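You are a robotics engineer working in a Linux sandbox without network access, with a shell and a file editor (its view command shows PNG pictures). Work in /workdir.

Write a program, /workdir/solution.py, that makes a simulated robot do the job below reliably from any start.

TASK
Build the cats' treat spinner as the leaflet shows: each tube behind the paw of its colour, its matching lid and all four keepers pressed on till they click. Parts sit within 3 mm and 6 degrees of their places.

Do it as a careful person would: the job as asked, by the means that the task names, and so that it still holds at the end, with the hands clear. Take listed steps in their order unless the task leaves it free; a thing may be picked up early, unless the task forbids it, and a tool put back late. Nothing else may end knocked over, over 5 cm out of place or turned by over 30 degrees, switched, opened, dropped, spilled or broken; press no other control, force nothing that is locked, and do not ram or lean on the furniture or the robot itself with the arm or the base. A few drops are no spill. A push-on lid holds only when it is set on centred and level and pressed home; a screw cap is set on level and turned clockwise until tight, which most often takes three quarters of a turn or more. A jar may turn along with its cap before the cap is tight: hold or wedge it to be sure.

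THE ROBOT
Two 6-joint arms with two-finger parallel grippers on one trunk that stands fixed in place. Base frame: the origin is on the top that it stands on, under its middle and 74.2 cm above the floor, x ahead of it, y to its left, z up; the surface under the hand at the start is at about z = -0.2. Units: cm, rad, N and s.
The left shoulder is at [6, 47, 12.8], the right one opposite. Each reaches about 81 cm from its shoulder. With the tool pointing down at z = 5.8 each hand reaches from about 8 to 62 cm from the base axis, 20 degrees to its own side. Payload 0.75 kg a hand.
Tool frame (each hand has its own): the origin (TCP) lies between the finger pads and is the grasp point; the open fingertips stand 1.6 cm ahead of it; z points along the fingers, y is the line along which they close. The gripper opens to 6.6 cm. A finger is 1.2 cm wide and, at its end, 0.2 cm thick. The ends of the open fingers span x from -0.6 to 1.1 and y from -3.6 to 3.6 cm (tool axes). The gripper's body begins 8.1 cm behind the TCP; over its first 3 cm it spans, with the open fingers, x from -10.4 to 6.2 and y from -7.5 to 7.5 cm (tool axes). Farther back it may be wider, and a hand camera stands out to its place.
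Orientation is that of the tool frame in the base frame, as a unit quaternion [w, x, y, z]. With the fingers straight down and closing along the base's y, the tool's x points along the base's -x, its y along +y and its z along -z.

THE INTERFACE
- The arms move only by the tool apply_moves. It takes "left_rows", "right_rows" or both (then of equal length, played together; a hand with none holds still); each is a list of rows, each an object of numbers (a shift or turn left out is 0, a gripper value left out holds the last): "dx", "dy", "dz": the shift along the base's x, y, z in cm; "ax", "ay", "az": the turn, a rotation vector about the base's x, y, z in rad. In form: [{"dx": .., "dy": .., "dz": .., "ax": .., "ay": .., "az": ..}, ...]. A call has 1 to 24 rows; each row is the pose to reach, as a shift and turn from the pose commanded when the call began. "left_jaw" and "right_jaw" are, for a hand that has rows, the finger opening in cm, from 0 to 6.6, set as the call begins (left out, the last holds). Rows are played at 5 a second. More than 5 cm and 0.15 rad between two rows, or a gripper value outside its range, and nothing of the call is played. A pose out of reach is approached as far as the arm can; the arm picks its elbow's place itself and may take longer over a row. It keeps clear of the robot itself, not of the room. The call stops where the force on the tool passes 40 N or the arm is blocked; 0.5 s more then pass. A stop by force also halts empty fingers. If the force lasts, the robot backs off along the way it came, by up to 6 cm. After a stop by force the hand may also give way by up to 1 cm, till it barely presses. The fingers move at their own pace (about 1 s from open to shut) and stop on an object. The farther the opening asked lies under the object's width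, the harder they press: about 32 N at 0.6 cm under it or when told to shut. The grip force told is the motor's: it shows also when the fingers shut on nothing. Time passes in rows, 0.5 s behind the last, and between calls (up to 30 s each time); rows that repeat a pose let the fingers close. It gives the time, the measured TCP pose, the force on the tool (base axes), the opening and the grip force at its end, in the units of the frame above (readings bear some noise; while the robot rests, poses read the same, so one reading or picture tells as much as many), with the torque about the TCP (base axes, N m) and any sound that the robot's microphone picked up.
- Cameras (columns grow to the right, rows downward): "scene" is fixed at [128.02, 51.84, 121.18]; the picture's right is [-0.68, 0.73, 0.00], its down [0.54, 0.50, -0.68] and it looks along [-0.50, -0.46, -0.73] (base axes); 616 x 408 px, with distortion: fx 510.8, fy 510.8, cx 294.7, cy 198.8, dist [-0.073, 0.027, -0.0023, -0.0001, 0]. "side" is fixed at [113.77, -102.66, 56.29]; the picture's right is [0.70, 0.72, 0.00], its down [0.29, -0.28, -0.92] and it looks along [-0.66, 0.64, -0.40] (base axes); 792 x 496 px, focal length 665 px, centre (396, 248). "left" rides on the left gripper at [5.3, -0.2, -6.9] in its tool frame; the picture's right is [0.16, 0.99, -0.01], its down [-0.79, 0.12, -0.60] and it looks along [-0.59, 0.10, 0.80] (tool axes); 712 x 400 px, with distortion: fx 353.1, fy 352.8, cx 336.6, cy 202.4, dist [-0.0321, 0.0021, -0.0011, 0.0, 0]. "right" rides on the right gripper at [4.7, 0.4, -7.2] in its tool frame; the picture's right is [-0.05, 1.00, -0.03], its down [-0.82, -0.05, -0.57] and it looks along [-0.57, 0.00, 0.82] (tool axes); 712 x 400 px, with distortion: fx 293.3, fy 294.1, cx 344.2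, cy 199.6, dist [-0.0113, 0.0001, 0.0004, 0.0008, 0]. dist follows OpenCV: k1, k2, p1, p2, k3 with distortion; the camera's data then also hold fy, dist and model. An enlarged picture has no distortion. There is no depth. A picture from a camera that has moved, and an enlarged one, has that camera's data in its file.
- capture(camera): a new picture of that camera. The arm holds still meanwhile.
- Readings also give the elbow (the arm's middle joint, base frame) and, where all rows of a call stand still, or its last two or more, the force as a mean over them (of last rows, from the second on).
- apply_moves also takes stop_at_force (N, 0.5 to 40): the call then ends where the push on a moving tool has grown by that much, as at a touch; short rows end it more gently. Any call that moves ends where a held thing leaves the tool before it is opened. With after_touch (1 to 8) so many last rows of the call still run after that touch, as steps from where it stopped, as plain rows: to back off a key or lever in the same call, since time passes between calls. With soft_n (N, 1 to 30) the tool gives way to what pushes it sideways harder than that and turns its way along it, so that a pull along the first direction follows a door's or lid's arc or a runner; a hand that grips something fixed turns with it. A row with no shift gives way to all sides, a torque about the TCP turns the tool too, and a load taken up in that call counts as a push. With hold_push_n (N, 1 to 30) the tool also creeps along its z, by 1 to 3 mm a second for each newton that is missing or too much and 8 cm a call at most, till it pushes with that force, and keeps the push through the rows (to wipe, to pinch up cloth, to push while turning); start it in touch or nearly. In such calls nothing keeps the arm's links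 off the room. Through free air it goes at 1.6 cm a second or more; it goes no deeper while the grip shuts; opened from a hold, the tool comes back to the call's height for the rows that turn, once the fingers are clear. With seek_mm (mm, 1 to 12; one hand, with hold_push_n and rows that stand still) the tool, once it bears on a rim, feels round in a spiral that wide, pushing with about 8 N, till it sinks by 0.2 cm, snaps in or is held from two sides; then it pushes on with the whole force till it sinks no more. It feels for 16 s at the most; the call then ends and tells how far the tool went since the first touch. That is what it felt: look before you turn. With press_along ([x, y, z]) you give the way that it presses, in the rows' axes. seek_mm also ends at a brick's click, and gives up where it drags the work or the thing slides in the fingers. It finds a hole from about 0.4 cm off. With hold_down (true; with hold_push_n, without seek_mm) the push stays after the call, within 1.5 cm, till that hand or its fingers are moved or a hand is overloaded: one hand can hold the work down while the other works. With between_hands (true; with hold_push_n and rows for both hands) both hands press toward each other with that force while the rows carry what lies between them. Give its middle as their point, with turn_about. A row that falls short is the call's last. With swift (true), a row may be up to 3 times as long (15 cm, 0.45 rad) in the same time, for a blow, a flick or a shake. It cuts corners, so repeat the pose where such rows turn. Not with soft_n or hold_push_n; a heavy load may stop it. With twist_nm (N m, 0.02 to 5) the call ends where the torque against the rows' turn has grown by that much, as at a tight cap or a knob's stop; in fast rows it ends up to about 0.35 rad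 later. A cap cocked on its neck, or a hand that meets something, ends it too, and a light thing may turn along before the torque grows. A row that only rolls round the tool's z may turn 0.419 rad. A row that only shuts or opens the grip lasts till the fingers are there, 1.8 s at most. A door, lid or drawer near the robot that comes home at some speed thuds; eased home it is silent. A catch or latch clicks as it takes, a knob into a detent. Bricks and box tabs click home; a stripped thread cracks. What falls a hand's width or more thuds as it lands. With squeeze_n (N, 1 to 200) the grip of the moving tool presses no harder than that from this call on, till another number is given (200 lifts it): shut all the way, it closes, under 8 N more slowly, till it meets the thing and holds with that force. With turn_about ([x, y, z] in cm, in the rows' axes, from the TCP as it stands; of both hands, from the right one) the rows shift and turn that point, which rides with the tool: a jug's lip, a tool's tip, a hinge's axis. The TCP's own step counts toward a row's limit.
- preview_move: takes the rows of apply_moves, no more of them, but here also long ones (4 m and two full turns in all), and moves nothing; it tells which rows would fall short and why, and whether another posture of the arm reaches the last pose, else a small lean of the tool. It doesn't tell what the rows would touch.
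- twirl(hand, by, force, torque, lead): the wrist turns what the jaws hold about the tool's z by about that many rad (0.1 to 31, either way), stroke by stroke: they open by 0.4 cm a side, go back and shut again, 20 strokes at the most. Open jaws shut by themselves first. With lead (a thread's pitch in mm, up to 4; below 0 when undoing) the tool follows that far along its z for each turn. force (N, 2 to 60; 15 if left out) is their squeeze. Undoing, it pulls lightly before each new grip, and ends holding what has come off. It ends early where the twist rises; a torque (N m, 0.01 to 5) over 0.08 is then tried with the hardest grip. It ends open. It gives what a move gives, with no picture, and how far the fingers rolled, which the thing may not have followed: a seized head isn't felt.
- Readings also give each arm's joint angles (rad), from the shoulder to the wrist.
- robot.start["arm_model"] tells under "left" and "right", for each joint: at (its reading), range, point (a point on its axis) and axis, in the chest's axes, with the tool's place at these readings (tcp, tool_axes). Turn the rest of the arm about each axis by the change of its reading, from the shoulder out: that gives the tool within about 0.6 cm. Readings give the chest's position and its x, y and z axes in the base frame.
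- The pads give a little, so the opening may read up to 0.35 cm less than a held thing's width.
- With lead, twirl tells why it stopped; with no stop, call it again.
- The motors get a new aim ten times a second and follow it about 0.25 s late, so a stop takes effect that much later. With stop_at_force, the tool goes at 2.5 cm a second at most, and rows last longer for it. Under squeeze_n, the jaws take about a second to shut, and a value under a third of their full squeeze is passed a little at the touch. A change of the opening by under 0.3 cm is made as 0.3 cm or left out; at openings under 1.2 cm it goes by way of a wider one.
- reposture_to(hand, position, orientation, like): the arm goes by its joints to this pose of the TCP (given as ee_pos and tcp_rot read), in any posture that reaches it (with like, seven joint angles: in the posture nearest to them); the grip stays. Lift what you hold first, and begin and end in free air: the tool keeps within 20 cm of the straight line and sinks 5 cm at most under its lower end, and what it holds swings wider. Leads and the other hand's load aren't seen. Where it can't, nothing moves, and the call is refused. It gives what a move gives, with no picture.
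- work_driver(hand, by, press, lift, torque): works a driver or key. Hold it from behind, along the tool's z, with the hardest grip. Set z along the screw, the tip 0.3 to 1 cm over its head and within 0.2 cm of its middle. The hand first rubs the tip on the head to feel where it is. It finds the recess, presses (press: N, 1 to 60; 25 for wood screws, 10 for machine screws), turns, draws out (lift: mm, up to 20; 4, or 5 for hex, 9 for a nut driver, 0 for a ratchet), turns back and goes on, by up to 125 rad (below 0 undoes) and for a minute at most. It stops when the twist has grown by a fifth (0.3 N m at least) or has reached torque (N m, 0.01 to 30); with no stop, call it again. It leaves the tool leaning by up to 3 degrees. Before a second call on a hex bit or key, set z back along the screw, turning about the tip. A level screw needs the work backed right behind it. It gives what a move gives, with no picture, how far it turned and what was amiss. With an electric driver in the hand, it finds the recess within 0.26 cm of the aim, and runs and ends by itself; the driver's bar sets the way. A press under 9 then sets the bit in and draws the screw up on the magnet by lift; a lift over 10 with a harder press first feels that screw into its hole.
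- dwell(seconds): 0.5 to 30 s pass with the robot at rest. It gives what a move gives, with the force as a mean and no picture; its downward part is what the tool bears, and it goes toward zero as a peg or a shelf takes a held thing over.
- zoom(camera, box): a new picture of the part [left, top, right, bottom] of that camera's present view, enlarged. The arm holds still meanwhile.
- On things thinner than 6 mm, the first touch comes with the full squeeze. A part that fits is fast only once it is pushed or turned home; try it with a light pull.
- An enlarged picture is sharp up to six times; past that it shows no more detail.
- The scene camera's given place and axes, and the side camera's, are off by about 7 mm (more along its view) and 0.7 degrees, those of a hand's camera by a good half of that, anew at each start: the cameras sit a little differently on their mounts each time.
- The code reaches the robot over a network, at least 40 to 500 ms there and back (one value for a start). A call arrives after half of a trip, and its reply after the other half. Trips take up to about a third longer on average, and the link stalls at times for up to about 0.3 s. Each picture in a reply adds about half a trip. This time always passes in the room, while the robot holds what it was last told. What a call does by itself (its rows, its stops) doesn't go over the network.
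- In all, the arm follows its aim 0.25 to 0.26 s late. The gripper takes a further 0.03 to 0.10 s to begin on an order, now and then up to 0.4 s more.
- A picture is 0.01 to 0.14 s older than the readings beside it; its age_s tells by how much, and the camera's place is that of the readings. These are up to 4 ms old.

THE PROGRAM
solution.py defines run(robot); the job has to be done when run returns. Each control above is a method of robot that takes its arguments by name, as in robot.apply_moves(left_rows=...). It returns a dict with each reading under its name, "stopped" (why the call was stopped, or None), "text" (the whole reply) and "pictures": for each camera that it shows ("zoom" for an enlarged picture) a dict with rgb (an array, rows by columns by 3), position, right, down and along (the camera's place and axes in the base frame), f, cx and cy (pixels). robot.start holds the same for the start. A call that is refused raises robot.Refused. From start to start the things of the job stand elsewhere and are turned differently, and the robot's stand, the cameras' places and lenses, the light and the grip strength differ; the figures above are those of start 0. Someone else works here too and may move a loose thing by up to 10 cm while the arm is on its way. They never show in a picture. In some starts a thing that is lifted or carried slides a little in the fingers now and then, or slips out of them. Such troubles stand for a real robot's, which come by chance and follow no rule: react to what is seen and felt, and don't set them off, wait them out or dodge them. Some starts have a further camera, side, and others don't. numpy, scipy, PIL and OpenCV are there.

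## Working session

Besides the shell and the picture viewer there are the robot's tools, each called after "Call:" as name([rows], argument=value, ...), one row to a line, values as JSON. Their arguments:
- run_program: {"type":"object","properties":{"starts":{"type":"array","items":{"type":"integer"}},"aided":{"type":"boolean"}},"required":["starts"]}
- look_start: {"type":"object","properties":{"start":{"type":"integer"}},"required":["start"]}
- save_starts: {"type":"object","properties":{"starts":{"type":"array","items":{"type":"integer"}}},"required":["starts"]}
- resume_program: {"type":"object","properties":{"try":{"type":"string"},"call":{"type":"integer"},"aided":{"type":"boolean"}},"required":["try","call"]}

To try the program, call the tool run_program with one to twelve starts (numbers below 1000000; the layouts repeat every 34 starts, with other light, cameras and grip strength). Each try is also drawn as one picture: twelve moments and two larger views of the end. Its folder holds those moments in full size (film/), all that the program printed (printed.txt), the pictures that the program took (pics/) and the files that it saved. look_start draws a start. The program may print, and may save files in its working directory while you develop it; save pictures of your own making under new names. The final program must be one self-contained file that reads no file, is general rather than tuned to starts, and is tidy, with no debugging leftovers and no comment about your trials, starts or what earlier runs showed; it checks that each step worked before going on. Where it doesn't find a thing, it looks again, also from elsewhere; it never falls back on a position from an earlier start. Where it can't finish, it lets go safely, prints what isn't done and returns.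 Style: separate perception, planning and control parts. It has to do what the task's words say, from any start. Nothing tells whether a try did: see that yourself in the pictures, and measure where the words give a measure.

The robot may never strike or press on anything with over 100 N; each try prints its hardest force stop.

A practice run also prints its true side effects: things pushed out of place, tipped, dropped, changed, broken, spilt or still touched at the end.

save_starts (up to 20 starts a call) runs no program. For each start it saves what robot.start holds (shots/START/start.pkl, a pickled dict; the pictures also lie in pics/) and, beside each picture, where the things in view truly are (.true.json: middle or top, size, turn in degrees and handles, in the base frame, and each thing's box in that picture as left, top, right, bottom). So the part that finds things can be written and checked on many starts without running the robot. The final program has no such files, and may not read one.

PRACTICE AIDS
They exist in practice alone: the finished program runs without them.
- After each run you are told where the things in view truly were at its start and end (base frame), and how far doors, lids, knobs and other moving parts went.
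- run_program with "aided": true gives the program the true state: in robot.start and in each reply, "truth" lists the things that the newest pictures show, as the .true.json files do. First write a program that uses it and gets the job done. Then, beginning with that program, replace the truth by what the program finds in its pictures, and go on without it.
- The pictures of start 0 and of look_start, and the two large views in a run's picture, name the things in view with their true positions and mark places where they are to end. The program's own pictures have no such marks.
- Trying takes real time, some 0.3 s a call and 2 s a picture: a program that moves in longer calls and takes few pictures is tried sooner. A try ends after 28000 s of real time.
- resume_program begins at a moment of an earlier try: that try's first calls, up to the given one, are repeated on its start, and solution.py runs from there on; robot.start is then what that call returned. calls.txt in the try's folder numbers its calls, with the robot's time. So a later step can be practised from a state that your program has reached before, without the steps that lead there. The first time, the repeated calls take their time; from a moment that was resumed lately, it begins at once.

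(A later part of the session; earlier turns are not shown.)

```bash
cd /workdir; R=$(ls -d runs/*|tail -1); grep -v ^adopt $R/log.txt | cut -c1-330
```

```text
   > 2.8 apply_moves {'left_rows': 10} [33.48  8.32 31.36] F [ 1.8 -2.3 -1.3] w 6.6 left hand out of reach, approached as far as the arm can: row 10 (row 10: joint 5 at its end (1 is at the shoulder); short by 1.4 cm and 0.0 rad)
size 1.07
PICK upright right tilt 33.0 w 3.84 [ 0.63 -0.    5.24] 0.61
  look 1 t=54 own 0.78/165 tool [ 0.71 -0.89  0.84  0.92  3.29  0.46] upright [0.92 0.83 0.91]
  settle 1 [ 0.05 -0.11  0.11  0.51 -0.14 -0.25]
  look 2 t=60 own 0.76/167 tool [-0.07 -0.11  0.   -0.06  0.04  0.26] upright [0.91 0.84 0.9 ]
  settle 1 [ 0.01 -0.08  0.08  0.28  0.13 -0.16]
  width 3.72 3.84 open 6.04 squeeze 25.4
  settle 3 [-0.    0.06  0.08  0.01 -0.01  0.06]
  look 3 t=77 own 0.69/86 tool [ 0.16 -0.28 -0.2  -0.07 -0.17 -0.4 ] board [0.91 0.9  0.77] upright [0.77 0.84 0.92]
  part-seat [0.29 0.36 3.47] [ 0.34 -0.37  0.06] grip [ 0.02  0.02 -0.06  0.27  0.53  0.12] board moved [-0.   -0.01  0.  ] err [0.2  0.03 0.11] yaw 0 true tilt 1 vs 0 foot 3.95
q [ 0.69  0.9   0.7  -0.57  1.32  1.16]
peck [-0.   -0.05  2.28  0.    0.17  0.32] -> [ 0.05 -0.    1.04] seen [0.03 0.02 1.09] IN [1.6 1.6 1.2] [0.01 0.02]
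peck [-0.02  0.05  2.39 -0.29  0.22  0.06] -> [0.04 0.03 1.13] seen [0.04 0.03 1.09] IN [1.8 2.8 2.1] [-0.  0.]
peck [-0.04  0.03  2.44 -0.17  0.03 -0.16] -> [0.03 0.04 1.1 ] seen [0.03 0.03 1.12] IN [-1.2 -1.4  0.4] [-0.01  0.01]
peck [-0.01  0.04  2.25  0.01 -0.09  0.01] -> [0.02 0.03 0.92] seen [0.02 0.03 0.97] IN [3.4 2.5 2. ] [0. 0.]
peck [-0.02 -0.1   2.36  0.45 -0.48 -0.28] -> [-0.02 -0.06  1.82] seen [-0.05 -0.06  1.85] blocked [9.8 9.5 1.9] [ 0. -0.]
   > 158.0 apply_moves {'right_rows': 3, 'hold_push_n': 10, 'seek_mm': 4, 'press_along': [0, 0, -1]} [ 60.42 -15.46   6.15] F [7.9 4.8 8.7] w 3.75 the right tool went since the first touch: [-0.13, 0.2, -0.21]
  look 14 t=158 own 0.73/53 tool [-0.01  0.03 -0.02 -0.03  0.07 -0.14] board [0.9  0.79 0.75] upright [0.71 0.84 0.89]
  part-seat [ 0.05 -0.06  0.1 ] [-0.44 -0.2   0.08] grip [-0.06  0.02 -0.27  0.66  2.96 -1.16] board moved [ 0.17 -0.03  0.37] err [0.14 0.06 0.05] yaw 0 true tilt 0 vs 0 foot 0.85
  look 15 t=165 own 0.72/209 tool [ 0.   -0.02 -0.03 -0.01  0.08 -0.03] board [0.88 0.85 0.66] upright [0.72 0.8  0.85]
  RELEASED [-10.53  -0.04   0.88] [ 0.05 -0.05  0.12] err [0.17 0.09 0.02] yaw 0 true tilt 0 vs 0 foot 0.85
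PICK upright right tilt 24.0 w 3.84 [ 0.47 -0.    5.29] 0.48
  look 16 t=174 own 0.76/179 tool [-0.08  0.01 -0.   -0.14  0.18 -0.05] upright [0.87 0.85 0.84]
  settle 0 [-0.06 -0.04 -0.06  0.1   0.42 -0.  ]
  look 17 t=179 own 0.80/121 tool [-0.04 -0.05  0.02  0.03  0.05  0.02] upright [0.9  0.81 0.86]
  settle 2 [-0.05  0.07 -0.03 -0.22  0.41 -0.01]
  width 3.72 3.84 open 6.04 squeeze 26.5
  settle 1 [-0.03  0.03 -0.03  0.11  0.    0.03]
  look 18 t=194 own 0.03/98 tool [ 0.01 -0.03  0.03 -0.03 -0.01  0.01] board [0.04 0.08 0.04] upright [0.31 0.22 0.24]
  part-seat [-0.1   0.18  3.13] [-0.27  1.57 -0.27] grip [ 0.18 -0.04  0.24 -0.19 -1.51  0.41] board moved [ 0.01 -0.12 -0.06] err [-6.01 -7.62  3.07] yaw -56 true tilt 0 vs 2 foot 0.85
q [ 0.77  0.79  0.85 -0.44  1.38  1.21]
peck [ 0.04 -0.04  2.29  0.1  -0.17  0.1 ] -> [-0.21 -0.06  2.18] seen [-0.11 -0.05  2.15] blocked [4.6 6.4 9.2] [-0.13  0.03]
peck [0.02 0.04 2.25 0.16 0.5  0.04] -> [-0.19  0.23  1.08] seen [-0.21  0.31  0.82] IN [-4.5 -3.2 -1.2] [0.01 0.  ]
peck [-0.11  0.1   2.2   0.76 -0.67 -0.15] -> [-0.4  -0.18  2.  ] seen [-0.33 -0.22  2.04] blocked [ 9.3  8.5 -0.1] [-0.03  0.02]
peck [-0.01 -0.05  2.44 -0.51 -0.17  0.27] -> [-0.14  0.12  1.17] seen [-0.09  0.24  1.26] IN [-0.5 -0.8  0.6] [-0.01  0.04]
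peck [-0.01 -0.04  2.3   0.67 -0.22 -0.11] -> [-0.11 -0.14  1.69] seen [-0.09 -0.15  1.71] blocked [ 8.6  8.8 -0.6] [-0.02 -0.01]
   > 306.0 apply_moves {'right_rows': 3, 'hold_push_n': 10, 'seek_mm': 4, 'press_along': [0, 0, -1]} [ 55.29 -13.04   3.43] F [ 0.3 -1.7 10.6] w 0.0 the right tool went since the first touch: [0.64, -0.39, -0.99]
  look 29 t=306 own 0.07/42 tool [-0.01 -0.02  0.06  0.05 -0.   -0.02] board [0.05 0.06 0.07] upright [0.32 0.12 0.  ]
  part-seat [-1.87 -0.38 -3.07] [-2.05  3.79 -1.98] grip [ 0.22 -0.08  0.26  5.24 -3.27 -2.16] board moved [0.06 0.13 0.06] err [-0.36  7.61  0.95] yaw -20 true tilt 78 vs 4 foot 0.47
  look 30 t=312 own 0.06/86 tool [ 0.01 -0.12  0.01  0.08  0.03  0.01] board [0.05 0.08 0.03] upright [0.2  0.16 0.15]
  RELEASED [-5.07 -0.5  -2.12] [-0.28  7.34 -1.84] err [-2.52  8.56  1.67] yaw -3 true tilt 95 vs 7 foot 0.56
PICK upright right tilt 24.0 w 3.84 [-0.47  0.    5.29] 0.48
  look 31 t=320 own 0.03/127 tool [-0.   -0.   -0.01 -0.02 -0.01  0.01] upright [0.   0.05 0.01]
  settle 1 [ 0.06 -0.01  0.05  0.32 -0.27 -0.13]
  look 32 t=326 own 0.05/106 tool [-0.02  0.03 -0.02  0.   -0.   -0.  ] upright [0.   0.12 0.09]
  settle 1 [ 0.03  0.06  0.02 -0.15  0.01 -0.04]
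  width 0.0 3.84 open 6.04 squeeze 20.4
  settle 1 [-0.06 -0.02 -0.1   0.12  0.26  0.12]
  look 33 t=341 own 0.02/88 tool [ 0.12 -0.02 -0.01 -0.01  0.02 -0.01] board [0.03 0.07 0.02] upright [0.21 0.14 0.04]
  part-seat [-0.44  0.19  3.44] [ 1.48 -0.59  0.42] grip [ 0.28 -0.   -0.08 -1.53 -0.32  0.17] board moved [-0.12  0.06 -0.06] err [-13.24  -4.38   3.38] yaw -55 true tilt 0 vs 2 foot 0.85
q [ 0.9   0.68  1.06 -0.47  1.34  1.37]
peck [ 0.02  0.02  2.34 -1.82 -0.32 -0.5 ] -> [ 0.08 -0.06  1.29] seen [0.23 0.03 1.78] blocked [ 7.9  9.2 -0.6] [0.11 0.02]
peck [0.01 0.   2.32 1.83 0.2  0.51] -> [ 0.22 -0.15  1.07] seen [ 0.04 -0.04  0.99] IN [-6.3 -7.6 -1.3] [-0.04  0.01]
peck [ 0.02 -0.02  2.4   0.55  0.51  0.06] -> [ 0.12 -0.01  1.15] seen [ 0.11 -0.07  1.08] IN [1.6 0.2 2.3] [ 0.04 -0.01]
peck [-0.02  0.03  2.16  0.13  0.34  0.33] -> [0.05 0.13 1.18] seen [-0.14 -0.23  1.23] IN [1.2 0.9 2.3] [ 0.01 -0.04]
peck [-0.03 -0.06  2.19  0.93 -1.66  0.3 ] -> [0.09 0.1  1.34] seen [0.02 0.37 1.39] IN [-6.5 -7.6 -0.8] [0.04 0.17]
peck [ 0.01 -0.11  2.38 -0.54  1.93 -0.18] -> [0.06 0.01 1.24] seen [-0.3  -0.1   1.26] IN [ 7.7  8.4 -0.6] [-0.04 -0.01]
  look 46 t=463 own 0.05/55 tool [ 0.04 -0.02  0.01  0.01  0.   -0.02] board [0.03 0.09 0.05] upright [0.21 0.26 0.  ]
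  part-seat [-0.07 -0.11 -0.88] [-0.46  0.01  0.58] grip [ 0.11  0.05 -0.54  1.89  2.46  4.07] board moved [-0.03  0.06 -0.52] err [-12.74  -4.34  -0.93] yaw -59 true tilt 0 vs 0 foot 0.85
  look 47 t=469 own 0.06/155 tool [ 0.1   0.05  0.13  0.05  0.08 -0.06] board [0.03 0.07 0.03] upright [0.07 0.24 0.16]
  RELEASED [ 3.61  0.17 -0.04] [   0.52    1.69 -178.59] err [-12.74  -4.37  -0.96] yaw -58 true tilt 0 vs 1 foot 0.85
PICK upright right tilt 12.0 w 3.84 [-0.24  0.    7.  ] 0.54
```

```bash
cd /workdir && ls && wc -l src/*.py dev/*.py && cat src/00_head.py src/10_geometry.py src/15_kinematics.py src/20_shapes.py
```

```text
data
dev
pics
runs
shots
solution.py
src
start0
view
    15 src/00_head.py
   252 src/10_geometry.py
    63 src/15_kinematics.py
   184 src/20_shapes.py
   277 src/30_vision.py
   127 src/35_robot_model.py
   183 src/40_scene.py
   219 src/50_planning.py
   107 src/60_drive.py
    27 dev/DEV.py
    23 dev/armerr.py
    30 dev/armfit.py
    83 dev/dims.py
    23 dev/dims2.py
    41 dev/dims3.py
    48 dev/exp.py
    21 dev/fake.py
    76 dev/kin0.py
    23 dev/lib.py
     5 dev/load.py
    19 dev/mont.py
    13 dev/plot.py
    14 dev/t_board.py
    35 dev/t_plan.py
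    15 dev/t_quant.py
    24 dev/t_survey.py
     7 dev/truth.py
  1954 total
"""Builds the cats' treat spinner in the leaflet's order: uprights, tubes, keepers, lids.

Perception fits edge models of the parts to the pictures of all cameras. Planning picks
a hand, a grasp and a free way for each part. Control guides the part by sight until it
is over its seat, then feels it in and presses it home. Units are cm, rad, N and s.
"""
import itertools
from dataclasses import dataclass, field

import cv2
import numpy as np
from scipy.ndimage import gaussian_filter1d
from scipy.sparse.csgraph import dijkstra
from scipy.spatial import ConvexHull
from scipy.spatial.transform import Rotation
# ======================================================================================
# Geometry
# ======================================================================================

X, Y, Z = np.eye(3)
DEG = np.pi / 180


def unit(vectors):
    return vectors / np.maximum(np.linalg.norm(vectors, axis=-1, keepdims=True), 1e-9)


def length(vectors):
    return np.linalg.norm(vectors, axis=-1)


def dots(a, b):
    return np.sum(a * b, axis=-1)


def wrap(angle, period=2 * np.pi):
    return (angle + period / 2) % period - period / 2


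def ramp(value, zero, one):
    return np.clip((value - zero) / (one - zero), 0, 1)


def turn(vector):
    return cv2.Rodrigues(np.asarray(vector, float))[0]


def turn_vector(matrix):
    return Rotation.from_matrix(matrix).as_rotvec()


def pose(place=(0, 0, 0), axes=None):
    result = np.eye(4)
    result[:3, 3] = place
    if axes is not None:
        result[:3, :3] = axes
    return result


def inverse(frame):
    return pose(-frame[:3, :3].T @ frame[:3, 3], frame[:3, :3].T)


def shifted(frame, shift):
    return pose(frame[:3, 3] + shift, frame[:3, :3])


def carry(frame, points):
    return np.asarray(points) @ frame[:3, :3].T + frame[:3, 3]


def from_twist(twist):
    return pose(twist[:3], turn(twist[3:6]))


def to_twist(frame):
    return np.r_[frame[:3, 3], turn_vector(frame[:3, :3])]


def difference(start, end):
    """The shift and turn, in base axes, that lead from one pose to another."""
    return np.r_[end[:3, 3] - start[:3, 3], turn_vector(end[:3, :3] @ start[:3, :3].T)]


def moved(frame, step):
    return pose(frame[:3, 3] + step[:3], turn(step[3:]) @ frame[:3, :3])


def heading(vector):
    return np.arctan2(vector[1], vector[0])


def lean(frame):
    return np.arccos(np.clip(frame[2, 2], -1, 1))


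class Shape:
    """A rigid thing as convex solids and as short pieces of the edges that show on it.

    A piece of edge has a point, a direction, the normals of the two faces that meet in
    it, the radius with which it is rounded, its length, a weight and the thing's tone.
    """

    def __init__(self, tone, step):
        self.tone, self.step = tone, step
        self.pieces, self.solids, self.skin = [], [], []

    def piece(self, point, along, faces, size, radius=0.0, weight=1.0, tone=None):
        tone = TONES.index(tone or self.tone)
        self.pieces.append(np.r_[point, along, faces[0], faces[1], radius, size, weight, tone])

    def line(self, start, end, faces, step=None, **style):
        start, span = np.array(start, float), np.subtract(end, start)
        count = max(1, round(length(span) / (step or self.step)))
        for share in (np.arange(count) + 0.5) / count:
            self.piece(start + share * span, unit(span), faces, length(span) / count, **style)

    def ring(self, centre, axis, radius, hole=False, arc=(0, 2 * np.pi), **style):
        """The rim of a disc or of a hole that faces along the axis."""
        first = X if abs(axis[0]) < 0.5 else Y
        second = np.cross(np.abs(axis), first)
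        span = arc[1] - arc[0]
        count = max(round(span * radius / self.step), round(span * 1.6))
        for angle in arc[0] + span * (np.arange(count) + 0.5) / count:
            out = np.cos(angle) * first + np.sin(angle) * second
            self.piece(centre + radius * out, np.cross(axis, out), (axis, -out if hole else out),
                       span * radius / count, **style)

    def outline(self, centre, size, corner=0.0, kind="rim", up=Z, **style):
        """A level rectangle with round corners: a rim, the rim of a hole or a print."""
        centre, half = np.array(centre, float), np.r_[size, 0] / 2
        for out in (X, Y, -X, -Y):
            along = np.cross(Z, out)
            reach = along * (abs(along @ half) - corner)
            side = {"rim": out, "hole": -out, "print": 0.01 * out - up}[kind]
            self.line(centre + out * half - reach, centre + out * half + reach, (up, side), **style)
            if corner and kind == "rim" and "radius" not in style:
                arc = (heading(out), heading(out) + np.pi / 2)
                self.ring(centre + (out + along) * (half - corner), up, corner, arc=arc, **style)

    def block(self, centre, size, axes=np.eye(3)):
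        """A solid box without edges."""
        normals = np.r_[axes.T, -axes.T]
        self.solids.append(np.c_[normals, normals @ centre + np.tile(size, 2) / 2])
        grid = [np.linspace(-side / 2, side / 2, 2 + int(side / (3 * self.step))) for side in size]
        self.skin.extend(centre + axes @ point for point in itertools.product(*grid))

    def hull(self, corners):
        """A convex solid without edges."""
        hull = ConvexHull(corners)
        self.solids.append(np.unique(hull.equations.round(6), axis=0) * (1, 1, 1, -1))
        self.skin.extend(np.array(corners, float))

    def box(self, centre, size, radius=0.0, **style):
        self.block(centre, np.array(size) - 0.6 * radius)
        half = np.array(size) / 2 - radius
        for along, first, second in ((X, Y, Z), (Y, Z, X), (Z, X, Y)):
            for a, b in itertools.product((first, -first), (second, -second)):
                middle = centre + (a + b) * half
                self.line(middle - along * half, middle + along * half, (a, b),
                          radius=radius, **style)

    def cylinder(self, start, end, radius, rims=(True, True), **style):
        start, end = np.array(start, float), np.array(end, float)
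        axis = unit(end - start)
        first = X if abs(axis[0]) < 0.5 else Y
        round_about = np.array([turn(axis * k * np.pi / 6) @ first for k in range(12)])
        for k in range(0, 12, 3):
            self.line(start, end, (round_about[k], round_about[k - 3]), radius=radius, **style)
        for shown, centre, out in zip(rims, (start, end), (-axis, axis)):
            if shown:
                self.ring(centre, out, radius, **style)
        walls = np.c_[round_about, round_about @ start + 0.975 * radius]
        self.solids.append(np.r_[walls, [np.r_[axis, axis @ end], np.r_[-axis, -axis @ start]]])
        for centre in np.linspace(start, end, 2 + int(length(end - start) / 2)):
            self.skin.extend(centre + radius * round_about[::1 if radius > 1 else 3])

    def finish(self):
        self.pieces = np.array(self.pieces).reshape(-1, 16)
        self.first_planes = np.cumsum([0] + [len(solid) for solid in self.solids[:-1]])
        self.planes = np.vstack(self.solids)
        self.skin = np.array(self.skin)
        self.low, self.high = self.skin.min(axis=0), self.skin.max(axis=0)
        return self

    def distance(self, points):
        """A lower bound on how far the points lie outside the thing."""
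        gaps = points @ self.planes[:, :3].T - self.planes[:, 3]
        return np.maximum.reduceat(gaps, self.first_planes, axis=-1).min(axis=-1)

    def hides(self, points, eye, margin):
        """Which of the points the thing, grown by the margin, hides from the eye."""
        gaps = self.planes[:, 3] + margin - points @ self.planes[:, :3].T
        rates = (eye - points) @ self.planes[:, :3].T
        shares = gaps / np.where(np.abs(rates) < 1e-9, 1e-9, rates)
        enter = np.maximum.reduceat(np.where(rates < 0, shares, 0), self.first_planes, axis=1)
        leave = np.minimum.reduceat(np.where(rates < 0, 1, shares), self.first_planes, axis=1)
        return np.any(np.maximum(enter, 0) < np.minimum(leave, 1), axis=1)


class Frame:
    """A pose within a parent frame, with what is believed of it ahead of the next look.

    The belief is a mean and a covariance over shift, turn (own axes) and relative size.
    """

    def __init__(self, local=None, parent=None):
        self.parent, self.size = parent, 1.0
        self.believe(np.eye(4) if local is None else local, 0, 0)

    def believe(self, local, shift, twist, size=0.0):
        """Sets the pose; the spreads of its shift and turn are given in the parent's axes."""
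        self.local, self.mean, self.mean_size = local.copy(), local.copy(), self.size
        self.cov = np.zeros((7, 7))
        for first, spread in ((0, shift), (3, twist)):
            root = local[:3, :3].T * spread
            self.cov[first:first + 3, first:first + 3] = root @ root.T
        self.cov[6, 6] = size ** 2
        self.cov += 1e-12 * np.eye(7)
        self.fitted_cov = self.cov.copy()

    def attach(self, parent, world, shift, twist):
        self.parent = parent
        self.believe(inverse(parent.world) @ world, shift, twist)

    def nudge(self, step):
        self.local = self.local @ from_twist(step)
        self.size *= np.exp(step[6])

    def offset(self):
        return np.r_[to_twist(inverse(self.mean) @ self.local), np.log(self.size / self.mean_size)]

    def lineage(self):
        return [self] + (self.parent.lineage() if self.parent else [])

    @property
    def world(self):
        return self.parent.world @ self.local if self.parent else self.local

    @property
    def place(self):
        return self.world[:3, 3]


class Body(Frame):
    """A frame with a shape. Its margin is how much it is grown where it hides others."""

    def __init__(self, kind, shape, local=None, parent=None, size=1.0, margin=-0.04):
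        super().__init__(local, parent)
        self.kind, self.shape, self.margin = kind, shape, margin
        self.size = self.mean_size = size

    @property
    def centre(self):
        return carry(self.world, self.size * (self.shape.low + self.shape.high) / 2)

    def skin(self):
        return carry(self.world, self.size * self.shape.skin)

    def own(self, points):
        return carry(inverse(self.world), points) / self.size

    def distance(self, points):
        return self.size * self.shape.distance(self.own(points))

    def hides(self, points, eye):
        return self.shape.hides(self.own(points), self.own(eye), self.margin)
# ======================================================================================
# Kinematics
# ======================================================================================

SHOULDERS = {"left": np.array([6, 47, 12.81]), "right": np.array([6, -47, 12.81])}
READING_SIGNS = {"left": np.array([-1, 1, 1, -1, 1, -1]), "right": np.ones(6)}
LINKS = ((Z, 0 * Z), (Y, 5.955 * X + 30 * Z), (Y, 30 * Z), (Z, 0 * Z), (Y, 0 * Z), (Z, 19.977 * Z))
LEVERS = np.array([55, 55, 40, 20, 22, 12])
JOINT_RANGES = np.array([[-3.0, -1.75, 0.45, -3.0, 0.2, -3.0], [3.0, 1.21, 3.0, 3.0, 2.15, 3.0]])


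def turns(axis, angles):
    cross, angles = np.cross(np.eye(3), axis), np.asarray(angles)[..., None, None]
    return np.eye(3) + np.sin(angles) * cross + (1 - np.cos(angles)) * (cross @ cross)


def link_poses(side, joints):
    """The pose of each link's far end, for one set of joint angles or for many."""
    frame, frames = pose(SHOULDERS[side]), []
    for (axis, span), angles in zip(LINKS, np.moveaxis(joints, -1, 0)):
        link = np.tile(np.eye(4), np.shape(angles) + (1, 1))
        link[..., :3, :3] = turns(axis, angles)
        frame = frame @ link @ pose(span)
        frames.append(frame)
    return frames


def tool_pose(side, joints):
    return link_poses(side, joints)[-1]


def joint_rates(side, joints, point):
    """How a point of the hand shifts, and how the hand turns, with each joint."""
    frames = link_poses(side, joints)
    axes = np.array([frame[:3, :3] @ axis for frame, (axis, _) in zip(frames, LINKS)])
    pivots = np.array([carry(frame, -span) for frame, (_, span) in zip(frames, LINKS)])
    return np.c_[np.cross(axes, point - pivots), axes].T


def solve_joints(side, tools):
    """Joint angles for tool poses, with the elbow up; a pose too far off stretches the arm."""
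    upper, fore, hand = (length(LINKS[k][1]) for k in (1, 2, 5))
    crook = np.arctan2(LINKS[1][1][0], LINKS[1][1][2])
    x, y, z = np.moveaxis(tools[..., :3, 3] - hand * tools[..., :3, 2] - SHOULDERS[side], -1, 0)
    cosine = (x * x + y * y + z * z - upper ** 2 - fore ** 2) / (2 * upper * fore)
    bend, waist = np.arccos(np.clip(cosine, -1, 1)), np.arctan2(y, x)
    pitch = (np.arctan2(np.hypot(x, y), z)
             - np.arctan2(fore * np.sin(bend), upper + fore * np.cos(bend)))
    wrist = turns(Y, -pitch - bend) @ turns(Z, -waist) @ tools[..., :3, :3]
    return np.stack([waist, pitch - crook, bend + crook,
                     np.arctan2(wrist[..., 1, 2], wrist[..., 0, 2]),
                     np.arccos(np.clip(wrist[..., 2, 2], -1, 1)),
                     np.arctan2(wrist[..., 2, 1], -wrist[..., 2, 0])], axis=-1)


def joint_room(joints):
    """How far the joint that is nearest to an end of its range still is from it."""
    return np.minimum(joints - JOINT_RANGES[0], JOINT_RANGES[1] - joints).min(axis=-1)


def tilted_tool(place, azimuth, tilt):
    """A tool pose whose fingers point down and, by the tilt, toward the azimuth."""
    return pose(place, turns(Z, azimuth) @ turns(Y, np.pi - tilt))
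# ======================================================================================
# The things: their shapes at size 1 (the kit's true size is measured on the board)
# ======================================================================================

COLOURS = ("teal", "orange", "yellow")
TONES = ("any", "dark", "pale", "wood") + COLOURS
HUES = {  # middle of the hue and half its width in degrees, least saturation
    "wood": (30, 22, 0.25), "teal": (180, 28, 0.35), "orange": (20, 14, 0.45),
    "yellow": (55, 13, 0.45)}

BOARD_SIZE, BOARD_TOP, SOCKET_FLOOR, PITCH, PAW_ROW = (27.0, 13.0), 2.6, 0.8, 7.0, -4.28
UPRIGHT_SIZE, SLOT_WIDTH, SLOT_DEPTH = (1.4, 3.6, 13.0), 0.95, 2.8
TUBE_RADIUS, TUBE_HEIGHT, AXLE_HEIGHT, PIN_RADIUS = 1.85, 10.0, 6.6, 0.4
CAP_SIZE, TONGUE_SIZE = (2.0, 4.2, 1.3), (1.2, 0.84, 1.6)
LID_RADIUS, LID_HEIGHT, LID_DEPTH = 2.23, 1.3, 0.95
TRAY_FLOOR = 0.53


def board_shape():
    shape = Shape("wood", 0.6)
    for cut in ((0, 2, 0), (2, 0, 0), (0.8, 0.8, 0)):
        shape.block(Z * BOARD_TOP / 2, np.r_[BOARD_SIZE, BOARD_TOP] - cut)
    shape.outline(Z * BOARD_TOP, BOARD_SIZE, 1.3)
    for k in range(4):
        shape.outline(((k - 1.5) * PITCH, 0, BOARD_TOP), (1.5, 3.67), kind="hole", step=0.45)
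    for k in range(3):
        shape.outline(((k - 1) * PITCH, PAW_ROW, BOARD_TOP + 0.02), (3.46, 3.46), 0.4,
                      kind="print", tone="pale")
    return shape.finish()


def upright_shape():
    """The origin is under the foot; x runs through the slot."""
    shape = Shape("wood", 0.45)
    thick, wide, high = UPRIGHT_SIZE
    floor, bevel, prong = high - SLOT_DEPTH, 0.18, (wide - SLOT_WIDTH) / 2
    shape.block(Z * floor / 2, (thick, wide, floor))
    shape.outline((0, 0, 0), (thick, wide), up=-Z)
    for face in (X, -X):
        bottom = face * thick / 2 + Z * floor
        shape.line(bottom - Y * SLOT_WIDTH / 2, bottom + Y * SLOT_WIDTH / 2, (face, Z), step=0.3)
    for end in (Y, -Y):
        shape.block(end * (wide - prong) / 2 + Z * (floor + SLOT_DEPTH / 2 - 0.05),
                    (thick, prong, SLOT_DEPTH - 0.1))
        outer, inner = end * wide / 2 + Z * high, end * (SLOT_WIDTH / 2 + bevel) + Z * high
        shape.line(outer - X * thick / 2, outer + X * thick / 2, (end, Z), step=0.3)
        shape.line(inner - X * thick / 2, inner + X * thick / 2, (Z, unit(Z - end)), weight=0.5)
        for face in (X, -X):
            corner = face * (thick / 2 - 0.05) + end * (wide / 2 - 0.05)
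            shape.line(corner, corner + Z * high, (face, end), radius=0.05)
            cheek = face * thick / 2 + end * SLOT_WIDTH / 2
            shape.line(cheek + Z * floor, cheek + Z * (high - bevel), (face, -end))
            shape.line(inner + face * thick / 2, outer + face * thick / 2, (face, Z), step=0.3)
    return shape.finish()


def tube_shape(colour):
    """The origin is in the middle of the axle, which runs along x."""
    shape = Shape(colour, 0.45)
    mouth = Z * (TUBE_HEIGHT - AXLE_HEIGHT)
    shape.cylinder(-Z * AXLE_HEIGHT, mouth, TUBE_RADIUS)
    shape.ring(mouth, Z, 1.55, hole=True)
    shape.step = 0.28
    for out in (X, -X):
        shape.cylinder(out * TUBE_RADIUS, out * 2.65, 0.7, (False, True))
        shape.cylinder(out * 2.65, out * 3.45, PIN_RADIUS, (False, True), tone="any")
    return shape.finish()


def keeper_shape():
    """The origin is where the tongue leaves the cap; y runs along the cap."""
    shape = Shape("dark", 0.3)
    shape.box(Z * CAP_SIZE[2] / 2, CAP_SIZE, 0.32)
    shape.box(-Z * (TONGUE_SIZE[2] / 2 - 0.15), np.add(TONGUE_SIZE, 0.3 * Z), 0.2)
    return shape.finish()


def lid_shape(colour):
    """The origin is in the middle of the open underside."""
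    shape = Shape(colour, 0.4)
    shape.cylinder((0, 0, 0), Z * (LID_HEIGHT - 0.08), LID_RADIUS, (False, False))
    shape.ring(Z * 0.02, -Z, LID_RADIUS - 0.05)
    shape.ring(Z * (LID_HEIGHT - 0.02), Z, LID_RADIUS - 0.05)
    shape.ring(Z * LID_HEIGHT, Z, 0.63, hole=True)
    shape.ring(Z * 0, -Z, 1.98, hole=True)
    return shape.finish()


def tray_shape(side, holders):
    shape = Shape("wood", 1.2)
    shape.block(Z * (TRAY_FLOOR - 0.1) / 2, (side - 0.3, side - 0.3, TRAY_FLOOR - 0.1))
    for out in (X, Y, -X, -Y):
        along = np.cross(Z, out)
        crest, half = out * (side / 2 - 0.28) + Z * 1.2, along * (side / 2 - 1)
        shape.block(out * (side / 2 - 0.28) + Z * 0.7, np.abs(0.4 * out + side * along) + Z * 1.4)
        for face in (out, -out):
            shape.line(crest - half, crest + half, (Z, face), radius=0.28, weight=0.25)
    if holders:
        for y in (-9.6, -3.2, 3.2, 9.6):
            for x, size in ((-5.55, (4.6, 2.4, 1.8)), (5.97, (1.9, 2.2, 1.6))):
                shape.box(np.array([x, y, 0.5 + size[2] / 2]), size, 0.1, weight=0.25)
    return shape.finish()


def leaflet_shape():
    """The origin is under the middle of the front edge; the leaflet faces along x."""
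    shape = Shape("pale", 2.0)
    rise = np.array([-12.6, 0, 25.2])
    up, front = unit(rise), unit(np.cross(Y, rise))
    shape.block(rise / 2 - 0.25 * front, (0.5, 40, length(rise)), np.c_[front, Y, up])
    shape.block(np.array([-9.2, 0, 0.1]), (18.4, 40, 0.2))
    shape.line(rise - 20 * Y, rise + 20 * Y, (front, 0.01 * up - front))
    shape.line(0.2 * Z - 20 * Y, 0.2 * Z + 20 * Y, (front, -0.01 * up - front))
    for out in (Y, -Y):
        shape.line(20 * out, 20 * out + rise, (front, 0.01 * out - front))
    return shape.finish()


def basket_shape():
    shape = Shape("pale", 2.0)
    shape.block(Z * 5.5, (31, 23, 11))
    shape.outline(Z * 11, (31, 23), 2.5, kind="print")
    shape.outline(Z * 0.3, (31.2, 23.2), 2.5, up=-Z, radius=0.0, weight=0.5)
    return shape.finish()


FINGER_TIP, WIDEST = 1.6, 6.6
PAD = 1.0 * Z


def finger_shape(side):
    """In tool axes, with the origin moved along y to the fingertip's inner face."""
    shape = Shape("dark", 0.25)
    mirror = np.array([1, side, 1])
    sections = (  # z, then x near the camera, x away from it and y of the inner and outer face
        (FINGER_TIP, (0.5, -0.5, 0.0), (0.5, -0.5, 0.15)),
        (-3.4, (2.05, -2.33, 0.5), (1.52, -2.0, 2.35)),
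        (-4.9, (2.85, -2.85, 0.65), (2.75, -2.8, 2.8)),
        (-6.1, (2.8, -2.85, 0.75), (2.8, -2.85, 2.85)),
        (-7.6, (2.1, -2.1, 0.75), (2.1, -2.1, 2.85)))
    loops = [np.array([(face[k], face[2], z) for k in (0, 1) for face in faces]) * mirror
             for z, *faces in sections]
    for front, back in zip(loops, loops[1:]):
        shape.hull(np.r_[front, back])
    between = np.linspace(loops[0], loops[1], 7)
    shape.skin.extend(between[1:-1].reshape(-1, 3))
    near_in, near_out, far_in, _ = loops[0]
    shape.line(near_out, between[4, 1], (unit(X + 0.3 * Z), unit(side * Y + 0.45 * Z)))
    shape.line(far_in, between[5, 2], (unit(0.3 * Z - X), -side * Y))
    shape.line(far_in, near_in, (Z, -side * Y), step=0.15)
    shape.line(near_in, near_out, (Z, X), step=0.1)
    return shape.finish()


def palm_shape(lens):
    """The rail, the housings, the wrist and the hand camera behind its lens, in tool axes."""
    shape = Shape("dark", 0.55)
    for centre, size in (((0, 0, -9.1), (4.4, 15, 3)), ((-0.6, 0, -12.2), (6, 5.4, 4)),
                         ((-7, 0, -12), (7, 5.4, 4.4)), ((0, 0, -18), (5.4, 5.6, 8))):
        shape.block(np.array(centre, float), size)
    shape.block(carry(lens, -1.45 * Z), (1.7, 1.7, 1.7), lens[:3, :3])
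    return shape.finish()


def link_shape(centre, size):
    shape = Shape("dark", 1.2)
    shape.block(np.array(centre, float), size)
    return shape.finish()


LINK_SHAPES = {1: link_shape((-4, 0, -15), (8, 10, 35)), 2: link_shape((0, 0, -15), (5.5, 8, 35))}


def rest(height, axis=X, angle=0):
    return pose(height * Z, turn(axis * angle * DEG))


RESTS = {  # how each kind of part can lie on a level floor; the first is its way up in the spinner
    "upright": [rest(0), rest(0.7, Y, 90), rest(1.8, X, 90)],
    "tube": [rest(AXLE_HEIGHT), rest(TUBE_RADIUS, X, 90), rest(TUBE_HEIGHT - AXLE_HEIGHT, X, 180)],
    "keeper": [rest(TONGUE_SIZE[2]), rest(1.0, Y, 90), rest(1.35, X, 45), rest(1.3, X, 180),
               rest(2.1, X, 90)],
    "lid": [rest(0), rest(LID_HEIGHT, X, 180)]}
SYMMETRY = {"upright": 2, "tube": 2, "keeper": 2, "lid": 24}
```

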